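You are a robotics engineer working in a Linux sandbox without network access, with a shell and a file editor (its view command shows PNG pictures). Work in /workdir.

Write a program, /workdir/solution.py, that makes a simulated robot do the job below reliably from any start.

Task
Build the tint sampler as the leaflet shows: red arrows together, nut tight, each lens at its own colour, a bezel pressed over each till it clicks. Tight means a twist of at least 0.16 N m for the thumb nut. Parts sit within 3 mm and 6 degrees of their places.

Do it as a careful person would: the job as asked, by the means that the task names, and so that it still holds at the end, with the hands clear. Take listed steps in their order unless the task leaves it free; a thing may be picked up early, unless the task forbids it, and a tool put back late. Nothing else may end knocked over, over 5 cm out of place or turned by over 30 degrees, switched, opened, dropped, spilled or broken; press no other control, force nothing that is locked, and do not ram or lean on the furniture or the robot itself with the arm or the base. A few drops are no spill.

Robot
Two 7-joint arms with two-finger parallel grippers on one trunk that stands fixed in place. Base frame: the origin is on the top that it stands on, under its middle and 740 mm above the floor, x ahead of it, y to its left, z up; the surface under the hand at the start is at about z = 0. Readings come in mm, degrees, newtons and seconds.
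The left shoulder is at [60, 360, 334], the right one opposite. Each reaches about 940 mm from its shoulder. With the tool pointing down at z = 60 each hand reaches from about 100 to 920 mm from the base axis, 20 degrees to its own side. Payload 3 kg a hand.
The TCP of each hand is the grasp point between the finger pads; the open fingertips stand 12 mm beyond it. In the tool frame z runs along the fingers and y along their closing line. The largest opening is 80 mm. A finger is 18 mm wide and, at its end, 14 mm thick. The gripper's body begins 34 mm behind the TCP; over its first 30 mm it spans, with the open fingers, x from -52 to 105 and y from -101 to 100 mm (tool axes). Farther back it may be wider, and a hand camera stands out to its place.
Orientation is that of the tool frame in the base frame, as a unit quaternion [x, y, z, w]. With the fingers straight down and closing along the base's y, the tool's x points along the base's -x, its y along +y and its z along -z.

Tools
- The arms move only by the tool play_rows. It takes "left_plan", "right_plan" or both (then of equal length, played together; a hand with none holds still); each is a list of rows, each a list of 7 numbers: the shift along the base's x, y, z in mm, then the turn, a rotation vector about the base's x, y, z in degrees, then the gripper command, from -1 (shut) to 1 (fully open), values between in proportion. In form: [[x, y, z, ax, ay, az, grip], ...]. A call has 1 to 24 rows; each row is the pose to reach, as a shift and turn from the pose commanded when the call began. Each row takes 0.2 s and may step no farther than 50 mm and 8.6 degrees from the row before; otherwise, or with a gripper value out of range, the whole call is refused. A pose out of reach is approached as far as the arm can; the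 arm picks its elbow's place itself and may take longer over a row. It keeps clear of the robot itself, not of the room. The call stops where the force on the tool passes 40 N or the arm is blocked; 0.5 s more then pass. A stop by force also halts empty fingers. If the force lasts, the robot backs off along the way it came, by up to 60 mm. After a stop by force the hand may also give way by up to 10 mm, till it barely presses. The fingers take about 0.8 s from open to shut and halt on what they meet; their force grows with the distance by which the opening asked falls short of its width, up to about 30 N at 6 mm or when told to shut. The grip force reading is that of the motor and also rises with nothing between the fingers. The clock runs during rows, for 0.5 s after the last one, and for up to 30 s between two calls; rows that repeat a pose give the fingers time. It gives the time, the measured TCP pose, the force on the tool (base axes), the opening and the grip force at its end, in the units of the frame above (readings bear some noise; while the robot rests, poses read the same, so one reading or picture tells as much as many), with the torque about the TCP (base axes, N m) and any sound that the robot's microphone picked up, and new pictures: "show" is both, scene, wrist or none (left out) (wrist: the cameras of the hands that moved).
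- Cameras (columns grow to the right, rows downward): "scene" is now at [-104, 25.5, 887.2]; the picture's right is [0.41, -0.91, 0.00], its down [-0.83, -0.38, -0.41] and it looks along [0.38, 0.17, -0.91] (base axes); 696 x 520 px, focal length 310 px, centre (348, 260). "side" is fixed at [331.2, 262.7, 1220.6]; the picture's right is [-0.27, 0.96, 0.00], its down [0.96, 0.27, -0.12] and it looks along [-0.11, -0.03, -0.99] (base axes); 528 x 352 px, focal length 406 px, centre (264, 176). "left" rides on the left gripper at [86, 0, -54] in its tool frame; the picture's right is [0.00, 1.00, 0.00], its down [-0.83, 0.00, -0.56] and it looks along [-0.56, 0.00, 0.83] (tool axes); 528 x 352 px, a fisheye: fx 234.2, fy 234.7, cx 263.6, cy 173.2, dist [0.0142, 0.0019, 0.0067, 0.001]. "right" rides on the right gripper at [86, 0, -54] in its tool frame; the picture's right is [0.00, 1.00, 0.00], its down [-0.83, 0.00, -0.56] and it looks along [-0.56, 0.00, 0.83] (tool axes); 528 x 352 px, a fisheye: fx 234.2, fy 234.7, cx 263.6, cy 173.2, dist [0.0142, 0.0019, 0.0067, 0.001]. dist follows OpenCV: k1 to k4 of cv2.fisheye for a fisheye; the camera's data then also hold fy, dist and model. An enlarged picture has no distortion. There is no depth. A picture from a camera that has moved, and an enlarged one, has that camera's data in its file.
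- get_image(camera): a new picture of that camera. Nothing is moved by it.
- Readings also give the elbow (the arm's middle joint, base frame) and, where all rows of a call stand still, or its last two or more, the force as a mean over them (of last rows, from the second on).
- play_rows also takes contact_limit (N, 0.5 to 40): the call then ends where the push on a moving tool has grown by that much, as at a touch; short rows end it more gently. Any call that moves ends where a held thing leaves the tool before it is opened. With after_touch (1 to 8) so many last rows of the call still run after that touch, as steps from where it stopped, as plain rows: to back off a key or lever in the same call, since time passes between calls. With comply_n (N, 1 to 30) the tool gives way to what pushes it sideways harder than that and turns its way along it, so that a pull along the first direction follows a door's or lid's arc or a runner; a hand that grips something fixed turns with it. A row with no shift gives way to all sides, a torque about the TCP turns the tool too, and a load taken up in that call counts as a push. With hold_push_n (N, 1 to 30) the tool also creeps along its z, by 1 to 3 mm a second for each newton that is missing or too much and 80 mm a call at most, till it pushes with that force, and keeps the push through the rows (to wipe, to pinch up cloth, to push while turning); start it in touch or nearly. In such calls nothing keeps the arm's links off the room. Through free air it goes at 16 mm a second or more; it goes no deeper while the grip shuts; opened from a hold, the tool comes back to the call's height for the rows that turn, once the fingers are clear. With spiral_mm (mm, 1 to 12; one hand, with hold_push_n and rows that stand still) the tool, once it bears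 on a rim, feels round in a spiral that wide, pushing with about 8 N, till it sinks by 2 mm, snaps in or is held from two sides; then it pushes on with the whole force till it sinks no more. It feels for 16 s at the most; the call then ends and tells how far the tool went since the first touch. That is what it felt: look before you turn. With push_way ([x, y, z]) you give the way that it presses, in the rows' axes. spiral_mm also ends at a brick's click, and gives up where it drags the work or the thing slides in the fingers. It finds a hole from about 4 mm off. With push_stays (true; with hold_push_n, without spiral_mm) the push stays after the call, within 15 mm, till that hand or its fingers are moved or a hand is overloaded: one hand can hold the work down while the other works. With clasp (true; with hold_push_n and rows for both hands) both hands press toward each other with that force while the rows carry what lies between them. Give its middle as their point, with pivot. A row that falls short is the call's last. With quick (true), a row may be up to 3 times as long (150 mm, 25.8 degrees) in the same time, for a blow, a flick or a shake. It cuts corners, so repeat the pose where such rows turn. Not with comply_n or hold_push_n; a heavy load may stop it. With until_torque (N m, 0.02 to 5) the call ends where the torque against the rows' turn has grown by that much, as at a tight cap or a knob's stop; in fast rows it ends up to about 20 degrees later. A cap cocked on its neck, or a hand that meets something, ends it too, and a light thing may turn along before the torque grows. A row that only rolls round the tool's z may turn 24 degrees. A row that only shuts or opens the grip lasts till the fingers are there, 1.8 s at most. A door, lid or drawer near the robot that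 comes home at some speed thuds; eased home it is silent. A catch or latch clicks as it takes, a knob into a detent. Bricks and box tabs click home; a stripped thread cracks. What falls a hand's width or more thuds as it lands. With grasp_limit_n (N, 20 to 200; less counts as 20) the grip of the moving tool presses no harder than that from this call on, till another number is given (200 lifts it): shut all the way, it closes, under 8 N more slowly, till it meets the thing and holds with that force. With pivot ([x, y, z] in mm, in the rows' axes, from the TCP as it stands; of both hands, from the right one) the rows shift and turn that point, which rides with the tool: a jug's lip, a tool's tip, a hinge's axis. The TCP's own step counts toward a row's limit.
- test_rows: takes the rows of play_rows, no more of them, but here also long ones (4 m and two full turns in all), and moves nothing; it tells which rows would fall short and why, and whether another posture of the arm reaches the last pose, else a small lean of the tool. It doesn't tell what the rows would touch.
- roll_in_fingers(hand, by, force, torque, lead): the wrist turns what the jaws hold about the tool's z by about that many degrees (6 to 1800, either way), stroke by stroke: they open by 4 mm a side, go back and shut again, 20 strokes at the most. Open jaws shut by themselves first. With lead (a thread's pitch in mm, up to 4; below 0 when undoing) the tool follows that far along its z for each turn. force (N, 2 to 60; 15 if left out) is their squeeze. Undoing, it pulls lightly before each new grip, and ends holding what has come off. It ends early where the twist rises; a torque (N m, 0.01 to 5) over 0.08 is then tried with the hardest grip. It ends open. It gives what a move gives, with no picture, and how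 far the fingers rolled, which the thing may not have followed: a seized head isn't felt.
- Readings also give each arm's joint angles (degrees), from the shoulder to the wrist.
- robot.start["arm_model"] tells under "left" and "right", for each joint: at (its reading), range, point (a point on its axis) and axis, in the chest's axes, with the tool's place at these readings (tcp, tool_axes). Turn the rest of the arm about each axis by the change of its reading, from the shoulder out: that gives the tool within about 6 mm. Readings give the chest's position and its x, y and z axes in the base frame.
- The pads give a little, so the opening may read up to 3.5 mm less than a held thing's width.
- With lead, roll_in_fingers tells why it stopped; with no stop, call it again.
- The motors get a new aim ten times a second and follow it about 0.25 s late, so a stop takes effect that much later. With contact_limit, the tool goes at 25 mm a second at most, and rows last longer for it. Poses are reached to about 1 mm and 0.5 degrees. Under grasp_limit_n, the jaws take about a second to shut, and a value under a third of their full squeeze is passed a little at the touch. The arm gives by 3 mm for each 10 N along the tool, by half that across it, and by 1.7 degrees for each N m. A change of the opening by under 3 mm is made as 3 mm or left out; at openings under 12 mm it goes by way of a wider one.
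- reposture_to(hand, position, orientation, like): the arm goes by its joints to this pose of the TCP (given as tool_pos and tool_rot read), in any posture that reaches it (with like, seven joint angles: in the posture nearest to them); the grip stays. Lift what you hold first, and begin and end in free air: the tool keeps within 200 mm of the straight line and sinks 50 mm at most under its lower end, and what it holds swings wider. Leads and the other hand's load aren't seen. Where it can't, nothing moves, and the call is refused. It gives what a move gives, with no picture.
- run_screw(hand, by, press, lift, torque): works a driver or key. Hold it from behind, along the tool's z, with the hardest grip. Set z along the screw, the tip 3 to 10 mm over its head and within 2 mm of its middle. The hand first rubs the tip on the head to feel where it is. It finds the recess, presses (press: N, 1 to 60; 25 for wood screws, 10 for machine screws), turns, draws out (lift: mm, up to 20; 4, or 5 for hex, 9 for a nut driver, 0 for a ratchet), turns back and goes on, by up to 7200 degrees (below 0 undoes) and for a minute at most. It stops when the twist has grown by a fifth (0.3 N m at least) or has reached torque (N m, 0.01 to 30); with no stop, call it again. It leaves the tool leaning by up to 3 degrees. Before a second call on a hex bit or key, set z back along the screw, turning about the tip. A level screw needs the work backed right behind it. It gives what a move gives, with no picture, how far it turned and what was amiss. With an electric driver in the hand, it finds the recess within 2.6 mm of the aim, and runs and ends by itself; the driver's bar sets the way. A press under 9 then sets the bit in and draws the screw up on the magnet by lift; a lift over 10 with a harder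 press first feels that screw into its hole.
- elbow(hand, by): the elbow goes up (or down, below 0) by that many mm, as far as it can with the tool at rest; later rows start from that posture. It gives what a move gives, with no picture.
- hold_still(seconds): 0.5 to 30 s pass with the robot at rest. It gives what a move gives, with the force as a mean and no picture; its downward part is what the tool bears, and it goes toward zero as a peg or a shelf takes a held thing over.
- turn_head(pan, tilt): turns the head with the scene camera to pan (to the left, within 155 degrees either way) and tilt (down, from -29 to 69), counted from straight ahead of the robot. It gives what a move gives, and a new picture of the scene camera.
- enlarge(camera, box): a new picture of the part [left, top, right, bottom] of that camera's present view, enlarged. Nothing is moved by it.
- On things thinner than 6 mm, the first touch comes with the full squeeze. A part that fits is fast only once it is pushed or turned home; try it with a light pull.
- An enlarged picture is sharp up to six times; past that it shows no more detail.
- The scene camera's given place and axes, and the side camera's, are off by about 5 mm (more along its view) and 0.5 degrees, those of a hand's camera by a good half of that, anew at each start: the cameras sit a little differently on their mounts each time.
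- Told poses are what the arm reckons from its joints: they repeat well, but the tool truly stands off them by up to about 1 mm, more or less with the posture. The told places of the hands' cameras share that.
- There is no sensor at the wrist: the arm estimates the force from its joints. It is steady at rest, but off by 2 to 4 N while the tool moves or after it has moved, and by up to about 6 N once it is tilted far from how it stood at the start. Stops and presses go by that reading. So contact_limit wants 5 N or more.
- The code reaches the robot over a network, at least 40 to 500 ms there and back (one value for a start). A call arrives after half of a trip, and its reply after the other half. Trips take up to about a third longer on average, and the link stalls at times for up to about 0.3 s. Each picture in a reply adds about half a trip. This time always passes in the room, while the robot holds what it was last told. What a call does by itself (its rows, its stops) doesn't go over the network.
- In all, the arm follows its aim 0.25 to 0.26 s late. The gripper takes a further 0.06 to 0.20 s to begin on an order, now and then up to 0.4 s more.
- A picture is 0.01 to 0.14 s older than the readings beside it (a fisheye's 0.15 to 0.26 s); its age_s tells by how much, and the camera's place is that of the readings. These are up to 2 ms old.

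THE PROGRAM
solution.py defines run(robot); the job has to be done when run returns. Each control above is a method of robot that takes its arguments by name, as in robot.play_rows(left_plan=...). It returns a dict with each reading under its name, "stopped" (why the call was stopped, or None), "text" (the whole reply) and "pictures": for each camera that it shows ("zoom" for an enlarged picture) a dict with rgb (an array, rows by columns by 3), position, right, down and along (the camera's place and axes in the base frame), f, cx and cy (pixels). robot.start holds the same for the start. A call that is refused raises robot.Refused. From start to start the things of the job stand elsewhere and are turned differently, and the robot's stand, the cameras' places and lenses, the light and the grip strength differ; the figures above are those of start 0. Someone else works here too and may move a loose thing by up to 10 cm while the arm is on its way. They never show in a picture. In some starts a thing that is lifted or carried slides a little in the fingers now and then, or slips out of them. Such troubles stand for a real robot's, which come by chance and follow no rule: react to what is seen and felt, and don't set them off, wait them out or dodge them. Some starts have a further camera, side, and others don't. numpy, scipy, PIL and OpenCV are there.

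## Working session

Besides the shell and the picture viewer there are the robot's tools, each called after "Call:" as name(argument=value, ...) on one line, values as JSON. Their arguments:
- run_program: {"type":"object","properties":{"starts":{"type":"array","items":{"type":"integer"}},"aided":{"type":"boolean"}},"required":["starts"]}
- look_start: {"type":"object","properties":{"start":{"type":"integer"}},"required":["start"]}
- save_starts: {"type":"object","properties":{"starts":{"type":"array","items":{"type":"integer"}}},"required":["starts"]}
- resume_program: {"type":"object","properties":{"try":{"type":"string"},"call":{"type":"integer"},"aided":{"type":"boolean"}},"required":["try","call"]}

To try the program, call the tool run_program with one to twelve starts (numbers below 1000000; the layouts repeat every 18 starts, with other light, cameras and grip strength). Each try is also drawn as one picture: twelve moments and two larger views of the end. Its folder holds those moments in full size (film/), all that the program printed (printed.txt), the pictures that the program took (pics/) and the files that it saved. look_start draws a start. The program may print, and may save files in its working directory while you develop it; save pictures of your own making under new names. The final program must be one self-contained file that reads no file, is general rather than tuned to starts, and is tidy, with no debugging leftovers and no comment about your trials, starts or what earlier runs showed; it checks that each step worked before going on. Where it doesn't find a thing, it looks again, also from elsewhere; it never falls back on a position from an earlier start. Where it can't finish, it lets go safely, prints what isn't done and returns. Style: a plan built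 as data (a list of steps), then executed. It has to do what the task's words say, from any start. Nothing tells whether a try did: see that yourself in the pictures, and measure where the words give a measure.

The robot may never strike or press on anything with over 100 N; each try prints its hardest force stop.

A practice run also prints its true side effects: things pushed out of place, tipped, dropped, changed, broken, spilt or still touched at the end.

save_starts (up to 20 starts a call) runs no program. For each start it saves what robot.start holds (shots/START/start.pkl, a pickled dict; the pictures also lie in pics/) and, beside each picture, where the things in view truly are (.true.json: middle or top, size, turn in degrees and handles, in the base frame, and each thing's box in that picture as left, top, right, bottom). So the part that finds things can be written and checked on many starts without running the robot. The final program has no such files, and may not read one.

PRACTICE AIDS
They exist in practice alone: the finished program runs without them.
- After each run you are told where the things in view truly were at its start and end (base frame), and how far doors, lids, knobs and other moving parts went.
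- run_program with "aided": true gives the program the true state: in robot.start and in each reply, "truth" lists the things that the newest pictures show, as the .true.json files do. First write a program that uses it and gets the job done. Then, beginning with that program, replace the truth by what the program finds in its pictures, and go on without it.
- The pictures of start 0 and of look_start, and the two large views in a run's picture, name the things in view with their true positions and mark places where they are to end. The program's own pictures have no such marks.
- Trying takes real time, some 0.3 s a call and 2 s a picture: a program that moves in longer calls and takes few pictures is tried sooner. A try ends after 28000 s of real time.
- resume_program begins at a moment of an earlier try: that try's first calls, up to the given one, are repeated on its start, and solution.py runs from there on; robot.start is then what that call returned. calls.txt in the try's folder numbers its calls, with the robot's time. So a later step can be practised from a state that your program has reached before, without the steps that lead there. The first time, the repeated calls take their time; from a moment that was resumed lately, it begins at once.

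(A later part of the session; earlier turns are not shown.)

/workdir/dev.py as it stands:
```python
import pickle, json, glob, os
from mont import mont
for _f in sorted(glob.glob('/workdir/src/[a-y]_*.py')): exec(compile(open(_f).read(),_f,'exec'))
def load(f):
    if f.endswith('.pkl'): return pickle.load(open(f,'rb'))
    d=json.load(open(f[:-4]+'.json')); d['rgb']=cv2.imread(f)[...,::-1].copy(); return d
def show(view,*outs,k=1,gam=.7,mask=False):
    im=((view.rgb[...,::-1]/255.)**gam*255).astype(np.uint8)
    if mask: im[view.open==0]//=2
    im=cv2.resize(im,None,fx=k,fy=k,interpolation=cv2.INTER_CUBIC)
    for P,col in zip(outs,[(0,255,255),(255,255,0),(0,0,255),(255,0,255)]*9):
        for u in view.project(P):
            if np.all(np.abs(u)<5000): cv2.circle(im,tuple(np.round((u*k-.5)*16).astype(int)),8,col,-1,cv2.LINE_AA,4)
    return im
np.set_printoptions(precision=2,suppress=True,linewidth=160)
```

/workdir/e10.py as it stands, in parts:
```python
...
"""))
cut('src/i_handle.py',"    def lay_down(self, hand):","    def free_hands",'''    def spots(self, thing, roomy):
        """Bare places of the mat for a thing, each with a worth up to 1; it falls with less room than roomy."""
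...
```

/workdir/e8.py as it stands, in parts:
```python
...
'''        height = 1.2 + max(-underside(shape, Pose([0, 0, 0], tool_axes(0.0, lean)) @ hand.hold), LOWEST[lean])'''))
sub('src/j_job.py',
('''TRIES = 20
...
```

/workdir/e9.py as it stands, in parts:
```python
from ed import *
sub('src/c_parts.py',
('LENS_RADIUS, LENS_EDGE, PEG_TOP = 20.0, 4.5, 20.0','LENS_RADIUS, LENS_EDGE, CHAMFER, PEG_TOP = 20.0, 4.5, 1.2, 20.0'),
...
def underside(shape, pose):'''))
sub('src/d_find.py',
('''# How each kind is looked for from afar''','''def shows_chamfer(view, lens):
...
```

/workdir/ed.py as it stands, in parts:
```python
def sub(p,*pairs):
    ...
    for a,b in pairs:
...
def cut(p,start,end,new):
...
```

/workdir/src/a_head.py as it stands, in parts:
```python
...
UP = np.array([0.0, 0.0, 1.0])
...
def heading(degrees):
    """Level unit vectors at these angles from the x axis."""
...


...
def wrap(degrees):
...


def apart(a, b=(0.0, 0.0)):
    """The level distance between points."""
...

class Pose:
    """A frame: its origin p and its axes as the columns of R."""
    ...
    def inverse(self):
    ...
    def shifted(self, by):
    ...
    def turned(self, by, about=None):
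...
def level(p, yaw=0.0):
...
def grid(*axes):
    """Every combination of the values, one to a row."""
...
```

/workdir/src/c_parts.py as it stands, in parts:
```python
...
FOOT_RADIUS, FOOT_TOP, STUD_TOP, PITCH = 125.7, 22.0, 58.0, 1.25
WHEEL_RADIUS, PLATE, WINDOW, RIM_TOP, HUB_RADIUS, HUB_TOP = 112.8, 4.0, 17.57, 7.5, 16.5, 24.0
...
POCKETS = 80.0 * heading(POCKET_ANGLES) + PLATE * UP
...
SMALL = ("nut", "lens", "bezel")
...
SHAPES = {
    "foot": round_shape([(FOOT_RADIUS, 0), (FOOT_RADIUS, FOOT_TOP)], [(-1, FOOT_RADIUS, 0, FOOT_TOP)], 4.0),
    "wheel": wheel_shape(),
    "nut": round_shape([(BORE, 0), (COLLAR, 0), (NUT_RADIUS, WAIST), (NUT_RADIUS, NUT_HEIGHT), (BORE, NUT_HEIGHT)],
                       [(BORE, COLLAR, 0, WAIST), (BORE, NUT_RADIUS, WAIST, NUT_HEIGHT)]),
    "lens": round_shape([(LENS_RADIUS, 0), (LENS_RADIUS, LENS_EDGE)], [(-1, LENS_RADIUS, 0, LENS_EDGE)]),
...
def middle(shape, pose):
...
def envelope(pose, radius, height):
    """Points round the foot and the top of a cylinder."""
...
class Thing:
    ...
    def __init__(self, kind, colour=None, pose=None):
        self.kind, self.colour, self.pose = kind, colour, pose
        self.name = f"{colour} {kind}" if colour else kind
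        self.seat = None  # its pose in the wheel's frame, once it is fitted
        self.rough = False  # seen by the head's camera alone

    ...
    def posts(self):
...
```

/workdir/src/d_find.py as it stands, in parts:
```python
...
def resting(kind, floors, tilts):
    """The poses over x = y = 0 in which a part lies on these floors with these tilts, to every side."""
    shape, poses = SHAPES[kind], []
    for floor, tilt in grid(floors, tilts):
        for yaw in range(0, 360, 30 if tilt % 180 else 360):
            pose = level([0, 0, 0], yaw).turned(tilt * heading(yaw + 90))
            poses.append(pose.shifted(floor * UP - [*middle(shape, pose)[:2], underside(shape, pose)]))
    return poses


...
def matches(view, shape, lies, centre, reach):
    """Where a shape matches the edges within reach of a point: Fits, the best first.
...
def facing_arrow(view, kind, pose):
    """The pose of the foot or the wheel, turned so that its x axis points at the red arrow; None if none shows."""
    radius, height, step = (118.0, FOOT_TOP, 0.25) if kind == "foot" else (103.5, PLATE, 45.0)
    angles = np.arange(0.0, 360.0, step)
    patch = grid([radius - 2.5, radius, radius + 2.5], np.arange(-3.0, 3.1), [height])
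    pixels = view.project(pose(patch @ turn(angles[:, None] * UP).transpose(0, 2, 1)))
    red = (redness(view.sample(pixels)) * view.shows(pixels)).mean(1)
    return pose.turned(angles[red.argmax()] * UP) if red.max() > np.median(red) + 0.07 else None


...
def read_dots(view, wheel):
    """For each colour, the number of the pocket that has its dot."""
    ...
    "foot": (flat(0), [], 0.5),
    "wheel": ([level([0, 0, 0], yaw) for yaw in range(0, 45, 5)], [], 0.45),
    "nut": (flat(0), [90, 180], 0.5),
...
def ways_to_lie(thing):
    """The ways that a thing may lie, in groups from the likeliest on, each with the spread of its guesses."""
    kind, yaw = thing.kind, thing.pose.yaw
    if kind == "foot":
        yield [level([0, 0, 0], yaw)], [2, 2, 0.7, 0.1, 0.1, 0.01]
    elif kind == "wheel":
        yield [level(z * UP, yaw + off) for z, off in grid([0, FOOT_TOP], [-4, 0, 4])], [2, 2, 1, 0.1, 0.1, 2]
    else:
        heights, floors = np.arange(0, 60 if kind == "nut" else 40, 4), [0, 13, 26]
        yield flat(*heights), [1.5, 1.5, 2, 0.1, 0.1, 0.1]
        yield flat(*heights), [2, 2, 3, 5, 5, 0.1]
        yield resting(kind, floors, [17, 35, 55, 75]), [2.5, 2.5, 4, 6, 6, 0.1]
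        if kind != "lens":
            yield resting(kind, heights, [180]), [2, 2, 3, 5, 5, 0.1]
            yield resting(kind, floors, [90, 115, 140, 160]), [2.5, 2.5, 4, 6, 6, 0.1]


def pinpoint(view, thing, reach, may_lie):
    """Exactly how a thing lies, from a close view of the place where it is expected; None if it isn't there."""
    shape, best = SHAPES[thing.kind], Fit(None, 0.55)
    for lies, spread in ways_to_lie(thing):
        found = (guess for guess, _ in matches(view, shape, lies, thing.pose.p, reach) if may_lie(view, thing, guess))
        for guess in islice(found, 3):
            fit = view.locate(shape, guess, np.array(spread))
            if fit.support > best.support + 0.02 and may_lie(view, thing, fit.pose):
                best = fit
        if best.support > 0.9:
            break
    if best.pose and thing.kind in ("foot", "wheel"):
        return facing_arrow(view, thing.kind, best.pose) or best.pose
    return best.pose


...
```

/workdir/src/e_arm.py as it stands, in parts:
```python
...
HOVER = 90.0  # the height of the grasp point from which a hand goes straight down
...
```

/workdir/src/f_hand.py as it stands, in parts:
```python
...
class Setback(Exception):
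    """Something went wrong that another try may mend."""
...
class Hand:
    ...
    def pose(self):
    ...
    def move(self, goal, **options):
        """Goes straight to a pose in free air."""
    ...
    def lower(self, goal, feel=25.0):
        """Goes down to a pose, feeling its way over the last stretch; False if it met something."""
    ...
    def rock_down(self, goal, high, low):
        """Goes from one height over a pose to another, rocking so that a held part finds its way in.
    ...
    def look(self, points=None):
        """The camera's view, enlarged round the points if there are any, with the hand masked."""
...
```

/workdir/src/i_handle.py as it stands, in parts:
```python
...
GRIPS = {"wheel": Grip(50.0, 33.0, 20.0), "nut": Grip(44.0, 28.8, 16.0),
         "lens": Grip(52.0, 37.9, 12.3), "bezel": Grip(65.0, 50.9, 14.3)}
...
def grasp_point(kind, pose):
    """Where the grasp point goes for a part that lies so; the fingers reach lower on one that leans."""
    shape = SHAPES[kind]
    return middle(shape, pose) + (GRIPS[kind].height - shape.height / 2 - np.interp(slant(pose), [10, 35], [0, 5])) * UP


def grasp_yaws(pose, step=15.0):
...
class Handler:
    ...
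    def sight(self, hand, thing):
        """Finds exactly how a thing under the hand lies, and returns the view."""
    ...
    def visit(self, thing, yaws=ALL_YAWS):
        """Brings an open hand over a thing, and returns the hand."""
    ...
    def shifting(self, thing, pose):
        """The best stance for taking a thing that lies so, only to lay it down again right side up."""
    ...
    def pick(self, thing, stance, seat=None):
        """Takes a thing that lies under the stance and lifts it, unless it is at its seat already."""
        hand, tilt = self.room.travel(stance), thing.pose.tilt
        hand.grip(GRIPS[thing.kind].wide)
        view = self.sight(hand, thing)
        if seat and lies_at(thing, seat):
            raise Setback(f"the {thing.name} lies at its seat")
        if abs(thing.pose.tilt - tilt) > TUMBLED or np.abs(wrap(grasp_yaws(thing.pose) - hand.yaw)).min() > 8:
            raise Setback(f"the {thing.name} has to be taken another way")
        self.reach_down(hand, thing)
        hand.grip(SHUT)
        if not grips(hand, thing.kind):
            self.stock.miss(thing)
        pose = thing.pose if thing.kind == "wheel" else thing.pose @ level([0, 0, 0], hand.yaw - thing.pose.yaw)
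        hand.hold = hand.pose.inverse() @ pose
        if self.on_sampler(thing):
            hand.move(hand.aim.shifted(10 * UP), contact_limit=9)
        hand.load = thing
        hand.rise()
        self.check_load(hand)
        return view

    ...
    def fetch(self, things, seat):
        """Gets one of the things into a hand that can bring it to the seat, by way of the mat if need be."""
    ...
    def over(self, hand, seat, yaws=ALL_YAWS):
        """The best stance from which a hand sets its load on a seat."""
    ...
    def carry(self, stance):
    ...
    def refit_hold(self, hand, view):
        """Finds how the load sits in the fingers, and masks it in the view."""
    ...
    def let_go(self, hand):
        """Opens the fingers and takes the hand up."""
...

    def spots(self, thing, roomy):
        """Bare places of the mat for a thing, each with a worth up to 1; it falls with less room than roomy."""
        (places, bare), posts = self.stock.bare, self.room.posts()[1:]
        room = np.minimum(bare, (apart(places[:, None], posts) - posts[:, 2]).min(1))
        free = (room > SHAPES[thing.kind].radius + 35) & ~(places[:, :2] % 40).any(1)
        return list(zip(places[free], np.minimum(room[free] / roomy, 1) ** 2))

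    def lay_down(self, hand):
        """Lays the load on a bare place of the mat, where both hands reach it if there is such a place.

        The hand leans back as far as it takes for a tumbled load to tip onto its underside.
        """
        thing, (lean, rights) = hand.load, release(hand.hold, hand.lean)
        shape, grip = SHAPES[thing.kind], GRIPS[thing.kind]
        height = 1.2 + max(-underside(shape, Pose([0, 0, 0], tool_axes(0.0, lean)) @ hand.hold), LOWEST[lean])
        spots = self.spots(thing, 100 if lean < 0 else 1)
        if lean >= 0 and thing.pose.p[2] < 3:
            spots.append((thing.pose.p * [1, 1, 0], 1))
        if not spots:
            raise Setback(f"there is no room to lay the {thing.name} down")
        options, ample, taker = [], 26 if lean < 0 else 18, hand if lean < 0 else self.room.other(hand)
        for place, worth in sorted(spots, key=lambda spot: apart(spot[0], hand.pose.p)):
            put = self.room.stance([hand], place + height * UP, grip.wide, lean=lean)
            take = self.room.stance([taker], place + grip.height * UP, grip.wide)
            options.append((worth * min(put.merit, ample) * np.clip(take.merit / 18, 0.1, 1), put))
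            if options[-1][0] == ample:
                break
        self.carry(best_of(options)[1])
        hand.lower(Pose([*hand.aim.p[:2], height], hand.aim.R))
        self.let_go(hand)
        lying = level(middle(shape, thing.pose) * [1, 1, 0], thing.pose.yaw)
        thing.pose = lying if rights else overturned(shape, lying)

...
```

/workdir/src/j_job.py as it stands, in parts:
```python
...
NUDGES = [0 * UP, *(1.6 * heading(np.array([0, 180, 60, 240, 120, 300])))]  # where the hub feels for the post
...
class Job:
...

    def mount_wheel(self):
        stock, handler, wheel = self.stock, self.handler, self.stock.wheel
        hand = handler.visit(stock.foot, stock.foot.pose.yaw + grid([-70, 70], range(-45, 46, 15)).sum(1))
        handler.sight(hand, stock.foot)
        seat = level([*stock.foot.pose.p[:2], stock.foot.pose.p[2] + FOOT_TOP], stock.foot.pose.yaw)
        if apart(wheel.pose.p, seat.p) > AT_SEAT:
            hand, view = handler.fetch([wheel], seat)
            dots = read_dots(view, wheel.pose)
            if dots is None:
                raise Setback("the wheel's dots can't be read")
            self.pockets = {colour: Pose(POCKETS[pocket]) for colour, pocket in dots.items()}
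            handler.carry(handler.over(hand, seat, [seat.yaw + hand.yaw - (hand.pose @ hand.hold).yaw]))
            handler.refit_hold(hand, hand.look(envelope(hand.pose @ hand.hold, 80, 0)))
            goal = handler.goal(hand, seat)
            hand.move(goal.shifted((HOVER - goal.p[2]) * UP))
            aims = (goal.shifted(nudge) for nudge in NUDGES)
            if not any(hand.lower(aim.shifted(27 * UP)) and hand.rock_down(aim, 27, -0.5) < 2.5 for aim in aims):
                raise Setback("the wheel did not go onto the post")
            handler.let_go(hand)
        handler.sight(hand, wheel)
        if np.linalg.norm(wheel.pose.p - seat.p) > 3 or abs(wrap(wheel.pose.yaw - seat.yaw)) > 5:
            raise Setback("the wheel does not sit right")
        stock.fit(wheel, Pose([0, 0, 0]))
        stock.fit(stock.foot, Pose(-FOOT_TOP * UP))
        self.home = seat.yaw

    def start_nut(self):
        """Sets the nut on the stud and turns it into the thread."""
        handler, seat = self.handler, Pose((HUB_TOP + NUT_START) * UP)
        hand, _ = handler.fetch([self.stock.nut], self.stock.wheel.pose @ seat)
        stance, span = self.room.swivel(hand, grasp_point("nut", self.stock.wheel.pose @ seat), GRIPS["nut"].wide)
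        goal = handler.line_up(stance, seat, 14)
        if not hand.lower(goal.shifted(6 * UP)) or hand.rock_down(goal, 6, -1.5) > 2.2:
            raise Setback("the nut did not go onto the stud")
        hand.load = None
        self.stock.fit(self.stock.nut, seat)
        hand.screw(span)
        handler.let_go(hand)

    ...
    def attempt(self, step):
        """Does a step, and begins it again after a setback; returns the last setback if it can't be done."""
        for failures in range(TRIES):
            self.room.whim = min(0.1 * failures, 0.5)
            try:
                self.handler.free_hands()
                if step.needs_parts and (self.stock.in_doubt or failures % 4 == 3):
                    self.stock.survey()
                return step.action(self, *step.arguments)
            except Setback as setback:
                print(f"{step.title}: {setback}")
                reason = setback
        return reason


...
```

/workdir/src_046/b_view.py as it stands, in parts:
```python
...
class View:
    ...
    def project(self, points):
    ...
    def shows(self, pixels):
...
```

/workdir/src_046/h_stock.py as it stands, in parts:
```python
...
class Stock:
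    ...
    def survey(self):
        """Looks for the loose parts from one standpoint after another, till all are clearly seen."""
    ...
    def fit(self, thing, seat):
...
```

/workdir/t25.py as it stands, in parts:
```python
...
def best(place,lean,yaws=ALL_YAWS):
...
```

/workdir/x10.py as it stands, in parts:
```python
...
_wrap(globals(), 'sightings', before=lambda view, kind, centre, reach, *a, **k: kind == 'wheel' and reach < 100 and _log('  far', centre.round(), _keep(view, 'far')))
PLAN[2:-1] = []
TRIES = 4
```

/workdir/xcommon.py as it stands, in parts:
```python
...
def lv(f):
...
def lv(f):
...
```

```bash
cd /workdir; grep -h "sight wheel" runs/04[5-8]*/trace.txt | grep -v None | sed 's/.*\] \[\(.*\)\] v.*/\1/' | cut -d, -f1 | sort | uniq -c | tr '\n' ';'; echo; grep -h "sight foot" runs/04[5-8]*/trace.txt | grep -v None | sed 's/.*\] \[\(.*\)\] v.*/\1/' | cut -d, -f1 | sort | uniq -c | tr '\n' ';'
cat > t60.py <<'EOF'
from xcommon import *
import time,re
TR={2:(437,298,31,22),3:(391,280,41,-68),4:(399,343,28,-13),5:(447,256,34,-107),7:(443,312,30,58),9:(290,-167,42,-96),18:(399,469,21,-106)}
shape=SHAPES['wheel']
def lies(floors,tilts):
    return [l@level([0,0,0],y) for l in resting('wheel',floors,tilts) for y in range(0,45,5)]
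L0=lies([0],[0]); L=lies([0],[0,12])
for s,t in TR.items():
    d=glob.glob(f'runs/048_start{s}/v*_dropped.pkl')[0]
    for f in [f for f in sorted(glob.glob(f'runs/048_start{s}/v*_far.pkl')) if f>d][:6]:
        v=lv(f)
        if not v.shows(v.project(np.array(t[:3],float))): continue
        o=[]
        for l in (L0,L):
            t0=time.time(); m=matches(v,shape,l,np.array([*t[:2],0.]),40)
            o.append('%.2f %s tilt %.0f t %.1f'%(m[0].support,(m[0].pose(12*UP)-t[:3]).round(),m[0].pose.tilt,time.time()-t0) if m else '-')
        print(s,v.camera.p.round(),o)
EOF
python t60.py
```

```text
      1 0.66;      1 0.67;      1 0.69;      1 0.7;      1 0.71;      1 0.72;      8 0.73;      5 0.74;      3 0.75;      1 0.76;      3 0.77;      3 0.78;      8 0.79;      5 0.8;      1 0.81;
      1 0.72;      1 0.73;      1 0.74;      2 0.76;      1 0.77;      1 0.79;      1 0.8;      1 0.82;      1 0.83;      1 0.84;      1 0.85;      2 0.87;      1 0.89;      1 0.91;      2 0.94;      1 0.96;     37 1.0;2 [-93.  -1. 891.] ['0.47 [  9.   6. -19.] tilt 0 t 0.1', '0.48 [ 10.   4. -19.] tilt 0 t 1.2']
2 [-93.  -1. 891.] ['0.50 [  9.   6. -19.] tilt 0 t 0.1', '0.49 [ 10.   4. -19.] tilt 0 t 1.2']
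2 [502. 684. 454.] ['0.47 [  0. -15. -19.] tilt 0 t 0.1', '0.50 [5. 3. 4.] tilt 12 t 1.2']
2 [502. 684. 454.] ['0.46 [  0. -15. -19.] tilt 0 t 0.1', '0.49 [5. 3. 4.] tilt 12 t 1.2']
2 [503. 132. 454.] ['0.35 [  0.   3. -19.] tilt 0 t 0.1', '0.40 [5. 0. 4.] tilt 12 t 1.2']
2 [503. 132. 454.] ['0.47 [  0.   6. -19.] tilt 0 t 0.1', '0.53 [5. 0. 4.] tilt 12 t 1.2']
3 [-94.   0. 891.] ['-', '0.45 [ 9. -2. -6.] tilt 12 t 1.2']
3 [505. 680. 452.] ['-', '0.61 [-1. -5. -6.] tilt 12 t 1.2']
3 [505. 127. 452.] ['0.39 [ -6.   6. -29.] tilt 0 t 0.1', '0.52 [ 2. -2. -6.] tilt 12 t 1.2']
3 [505. 127. 452.] ['0.44 [ -6.   6. -29.] tilt 0 t 0.1', '0.56 [ 2.  1. -6.] tilt 12 t 1.2']
3 [ 506. -131.  452.] ['-', '0.43 [ 2.  0. -6.] tilt 12 t 1.2']
3 [195. 831. 452.] ['-', '0.53 [ 0. -8. -6.] tilt 12 t 1.2']
4 [-90.   3. 891.] ['0.44 [  9.   3. -16.] tilt 0 t 0.1', '0.47 [-3. -5.  7.] tilt 12 t 1.2']
4 [-90.   3. 891.] ['0.45 [  9.   3. -16.] tilt 0 t 0.1', '0.47 [-3. -5.  7.] tilt 12 t 1.2']
4 [511. 681. 458.] ['0.43 [ -6. -15. -16.] tilt 0 t 0.1', '0.61 [2. 2. 7.] tilt 12 t 1.2']
4 [511. 681. 458.] ['0.42 [ -6. -15. -16.] tilt 0 t 0.1', '0.60 [2. 2. 7.] tilt 12 t 1.2']
4 [510. 125. 457.] ['-', '0.34 [ 2. -5.  7.] tilt 12 t 1.2']
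4 [510. 125. 457.] ['0.52 [ -6.   6. -16.] tilt 0 t 0.1', '0.58 [ 2. -5.  7.] tilt 12 t 1.2']
5 [-94.   0. 891.] ['0.48 [ 12.  15. -22.] tilt 0 t 0.1', '0.48 [ 10.  13. -22.] tilt 0 t 1.2']
5 [-94.   0. 891.] ['0.48 [ 12.  15. -22.] tilt 0 t 0.1', '0.49 [ 10.  13. -22.] tilt 0 t 1.2']
5 [499. 679. 449.] ['0.47 [ -6. -15. -22.] tilt 0 t 0.1', '0.51 [-1.  6.  1.] tilt 12 t 1.2']
5 [499. 679. 449.] ['0.48 [ -6. -15. -22.] tilt 0 t 0.1', '0.51 [-1.  6.  1.] tilt 12 t 1.3']
5 [499. 129. 451.] ['0.40 [  0.   6. -22.] tilt 0 t 0.1', '0.46 [5. 1. 1.] tilt 12 t 1.3']
5 [499. 129. 451.] ['0.48 [  0.   6. -22.] tilt 0 t 0.1', '0.55 [ 5. -1.  1.] tilt 12 t 1.3']
7 [-96.   4. 891.] ['0.44 [ 12.   6. -18.] tilt 0 t 0.1', '0.45 [-3. -2.  5.] tilt 12 t 1.4']
7 [-96.   4. 891.] ['0.45 [ 12.   6. -18.] tilt 0 t 0.1', '0.45 [-3. -2.  5.] tilt 12 t 1.2']
7 [504. 683. 453.] ['0.42 [ -3. -18. -18.] tilt 0 t 0.1', '0.58 [0. 4. 5.] tilt 12 t 1.3']
7 [504. 683. 453.] ['0.42 [ -3. -18. -18.] tilt 0 t 0.1', '0.59 [0. 4. 5.] tilt 12 t 1.3']
7 [505. 130. 453.] ['0.37 [ -3.   3. -18.] tilt 0 t 0.1', '0.40 [ 1. -2.  5.] tilt 12 t 1.2']
7 [505. 130. 453.] ['0.50 [ -3.   3. -18.] tilt 0 t 0.1', '0.56 [ 1. -2.  5.] tilt 12 t 1.2']
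9 [-85.  -3. 891.] ['0.43 [ 12.  -9. -30.] tilt 0 t 0.1', '0.57 [ 5. -4. -7.] tilt 12 t 1.2']
9 [-85.  -3. 891.] ['0.43 [ 12.  -9. -30.] tilt 0 t 0.1', '0.58 [ 5. -4. -7.] tilt 12 t 1.2']
9 [ 502. -683.  454.] ['-', '0.32 [-5. 12. -7.] tilt 12 t 1.2']
9 [ 504. -130.  454.] ['-', '0.42 [-5. -4. -7.] tilt 12 t 1.2']
9 [508. 125. 456.] ['0.31 [-15.  -9. -30.] tilt 0 t 0.1', '0.59 [-8. -3. -7.] tilt 12 t 1.2']
9 [ 191. -834.  454.] ['-', '-']
18 [-100.    5.  891.] ['0.46 [ 6.  3. -9.] tilt 0 t 0.1', '0.46 [ 6.  2. -9.] tilt 0 t 1.2']
18 [-100.    5.  891.] ['0.51 [ 6.  3. -9.] tilt 0 t 0.1', '0.50 [ 6.  2. -9.] tilt 0 t 1.2']
18 [502. 685. 455.] ['0.36 [-3. -9. -9.] tilt 0 t 0.1', '0.38 [-1.  6. 14.] tilt 12 t 1.3']
18 [502. 685. 455.] ['0.53 [-3. -6. -9.] tilt 0 t 0.1', '0.61 [-1.  6. 14.] tilt 12 t 1.3']
18 [504. 132. 455.] ['0.49 [-6.  6. -9.] tilt 0 t 0.1', '0.49 [-5.  4. -9.] tilt 0 t 1.3']
```

```bash
cd /workdir; cat > e11.py <<'EOF'
from ed import *
sub('src/d_find.py',
("""    for floor, tilt in grid(floors, tilts):
        for yaw in range(0, 360, 30 if tilt % 180 else 360):
            pose = level([0, 0, 0], yaw).turned(tilt * heading(yaw + 90))
""","""    for floor, tilt, yaw in grid(floors, tilts, range(0, 45, 5) if kind == "wheel" else [0]):
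        for way in range(0, 360, 30 if tilt % 180 else 360):
            pose = level([0, 0, 0], yaw + way).turned(tilt * heading(way + 90))
"""),
("return pose.turned(angles[red.argmax()] * UP) if","return pose @ level([0, 0, 0], angles[red.argmax()]) if"),
("""([level([0, 0, 0], yaw) for yaw in range(0, 45, 5)], [], 0.45)""","""(resting("wheel", [0], [0]), [12], 0.45)"""),
("""[2, 2, 1, 0.1, 0.1, 2]
""","""[2, 2, 1, 0.1, 0.1, 2]
        yield resting(kind, [0, 12], [0, 5, 10, 15, 20]), [3, 3, 4, 2.5, 2.5, 2]
"""),
("        if best.support > 0.9:\n","        if best.support > (0.9 if thing.kind in SMALL else 0.65):\n"))
sub('src/c_parts.py',("""        self.rough = False  # seen""","""        self.rest = None  # the place of the mat on which it last lay flat
        self.rough = False  # seen"""))
sub('src/i_handle.py',
("""    shape = SHAPES[kind]
    return middle(shape, pose) + (""","""    shape = SHAPES[kind]
    if kind == "wheel":
        return pose(GRIPS[kind].height * UP)
    return middle(shape, pose) + ("""),
("""        hand.hold = hand.pose.inverse() @ pose
""","""        hand.hold = hand.pose.inverse() @ pose
        if pose.p[2] < 3:
            thing.rest = pose.p * [1, 1, 0]
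"""),
("""        if lean >= 0 and thing.pose.p[2] < 3:
            spots.append((thing.pose.p * [1, 1, 0], 1))
""",""))
cut('src/i_handle.py',"    def spots(","    def lay_down",'''    def spots(self, thing, roomy):
        """Free places of the mat for a thing, each with a worth up to 1 that falls with less room than roomy."""
        (places, bare), posts, radius = self.stock.bare, self.room.posts()[1:], SHAPES[thing.kind].radius
        room = np.minimum(bare, (apart(places[:, None], posts) - posts[:, 2]).min(1))
        free = (room > radius + 35) & ~(places[:, :2] % 40).any(1)
        spots = list(zip(places[free], room[free]))
        if thing.rest is not None and (apart(thing.rest, posts) - posts[:, 2]).min() > radius:
            spots.append((thing.rest, radius))
        return [(place, min(room / roomy, 1) ** 2) for place, room in spots]

''')
cut('src/j_job.py',"    def mount_wheel(self):","    def start_nut",'''    def clear_foot(self):
        """Lays a wheel that has fallen on the foot, or sits wrong on it, back on the mat."""
        stock, handler, wheel = self.stock, self.handler, self.stock.wheel
        if apart(wheel.pose.p, stock.foot.pose.p) < FOOT_RADIUS + WHEEL_RADIUS:
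            handler.sight(handler.visit(wheel), wheel)
            if wheel.pose.p[2] > 3:
                stance = handler.shifting(wheel, wheel.pose)
                handler.pick(wheel, stance)
                handler.lay_down(stance.hand)
                stock.survey()

    def mount_wheel(self):
        stock, handler, wheel = self.stock, self.handler, self.stock.wheel
        self.clear_foot()
        hand = handler.visit(stock.foot, stock.foot.pose.yaw + grid([-70, 70], range(-45, 46, 15)).sum(1))
        handler.sight(hand, stock.foot)
        seat = level([*stock.foot.pose.p[:2], stock.foot.pose.p[2] + FOOT_TOP], stock.foot.pose.yaw)
        hand, view = handler.fetch([wheel], seat)
        dots = read_dots(view, wheel.pose)
        if dots is None:
            raise Setback("the wheel's dots can't be read")
        self.pockets = {colour: Pose(POCKETS[pocket]) for colour, pocket in dots.items()}
        handler.carry(handler.over(hand, seat, [seat.yaw + hand.yaw - (hand.pose @ hand.hold).yaw]))
        handler.refit_hold(hand, hand.look(envelope(hand.pose @ hand.hold, 80, 0)))
        goal = handler.goal(hand, seat)
        hand.move(goal.shifted((HOVER - goal.p[2]) * UP))
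        aims = (goal.shifted(nudge) for nudge in NUDGES)
        if not any(hand.lower(aim.shifted(27 * UP)) and hand.rock_down(aim, 27, -0.5) < 2.5 for aim in aims):
            raise Setback("the wheel did not go onto the post")
        handler.let_go(hand)
        handler.sight(hand, wheel)
        if np.linalg.norm(wheel.pose.p - seat.p) > 3 or abs(wrap(wheel.pose.yaw - seat.yaw)) > 5:
            raise Setback("the wheel does not sit right")
        stock.fit(wheel, Pose([0, 0, 0]))
        stock.fit(stock.foot, Pose(-FOOT_TOP * UP))
        self.home = seat.yaw

''')
sub('src/j_job.py',("            except Setback as setback:\n                print","            except (Setback, ValueError) as setback:\n                print"))
EOF
python e11.py; sed -i 's/^TRIES = 4/TRIES = 7/; s/^PLAN\[2:-1\] = \[\]/PLAN[2:-1] = [Step("nut", Job.start_nut)]/' x10.py; python build.py x10.py
```

```text
2039 lines
```

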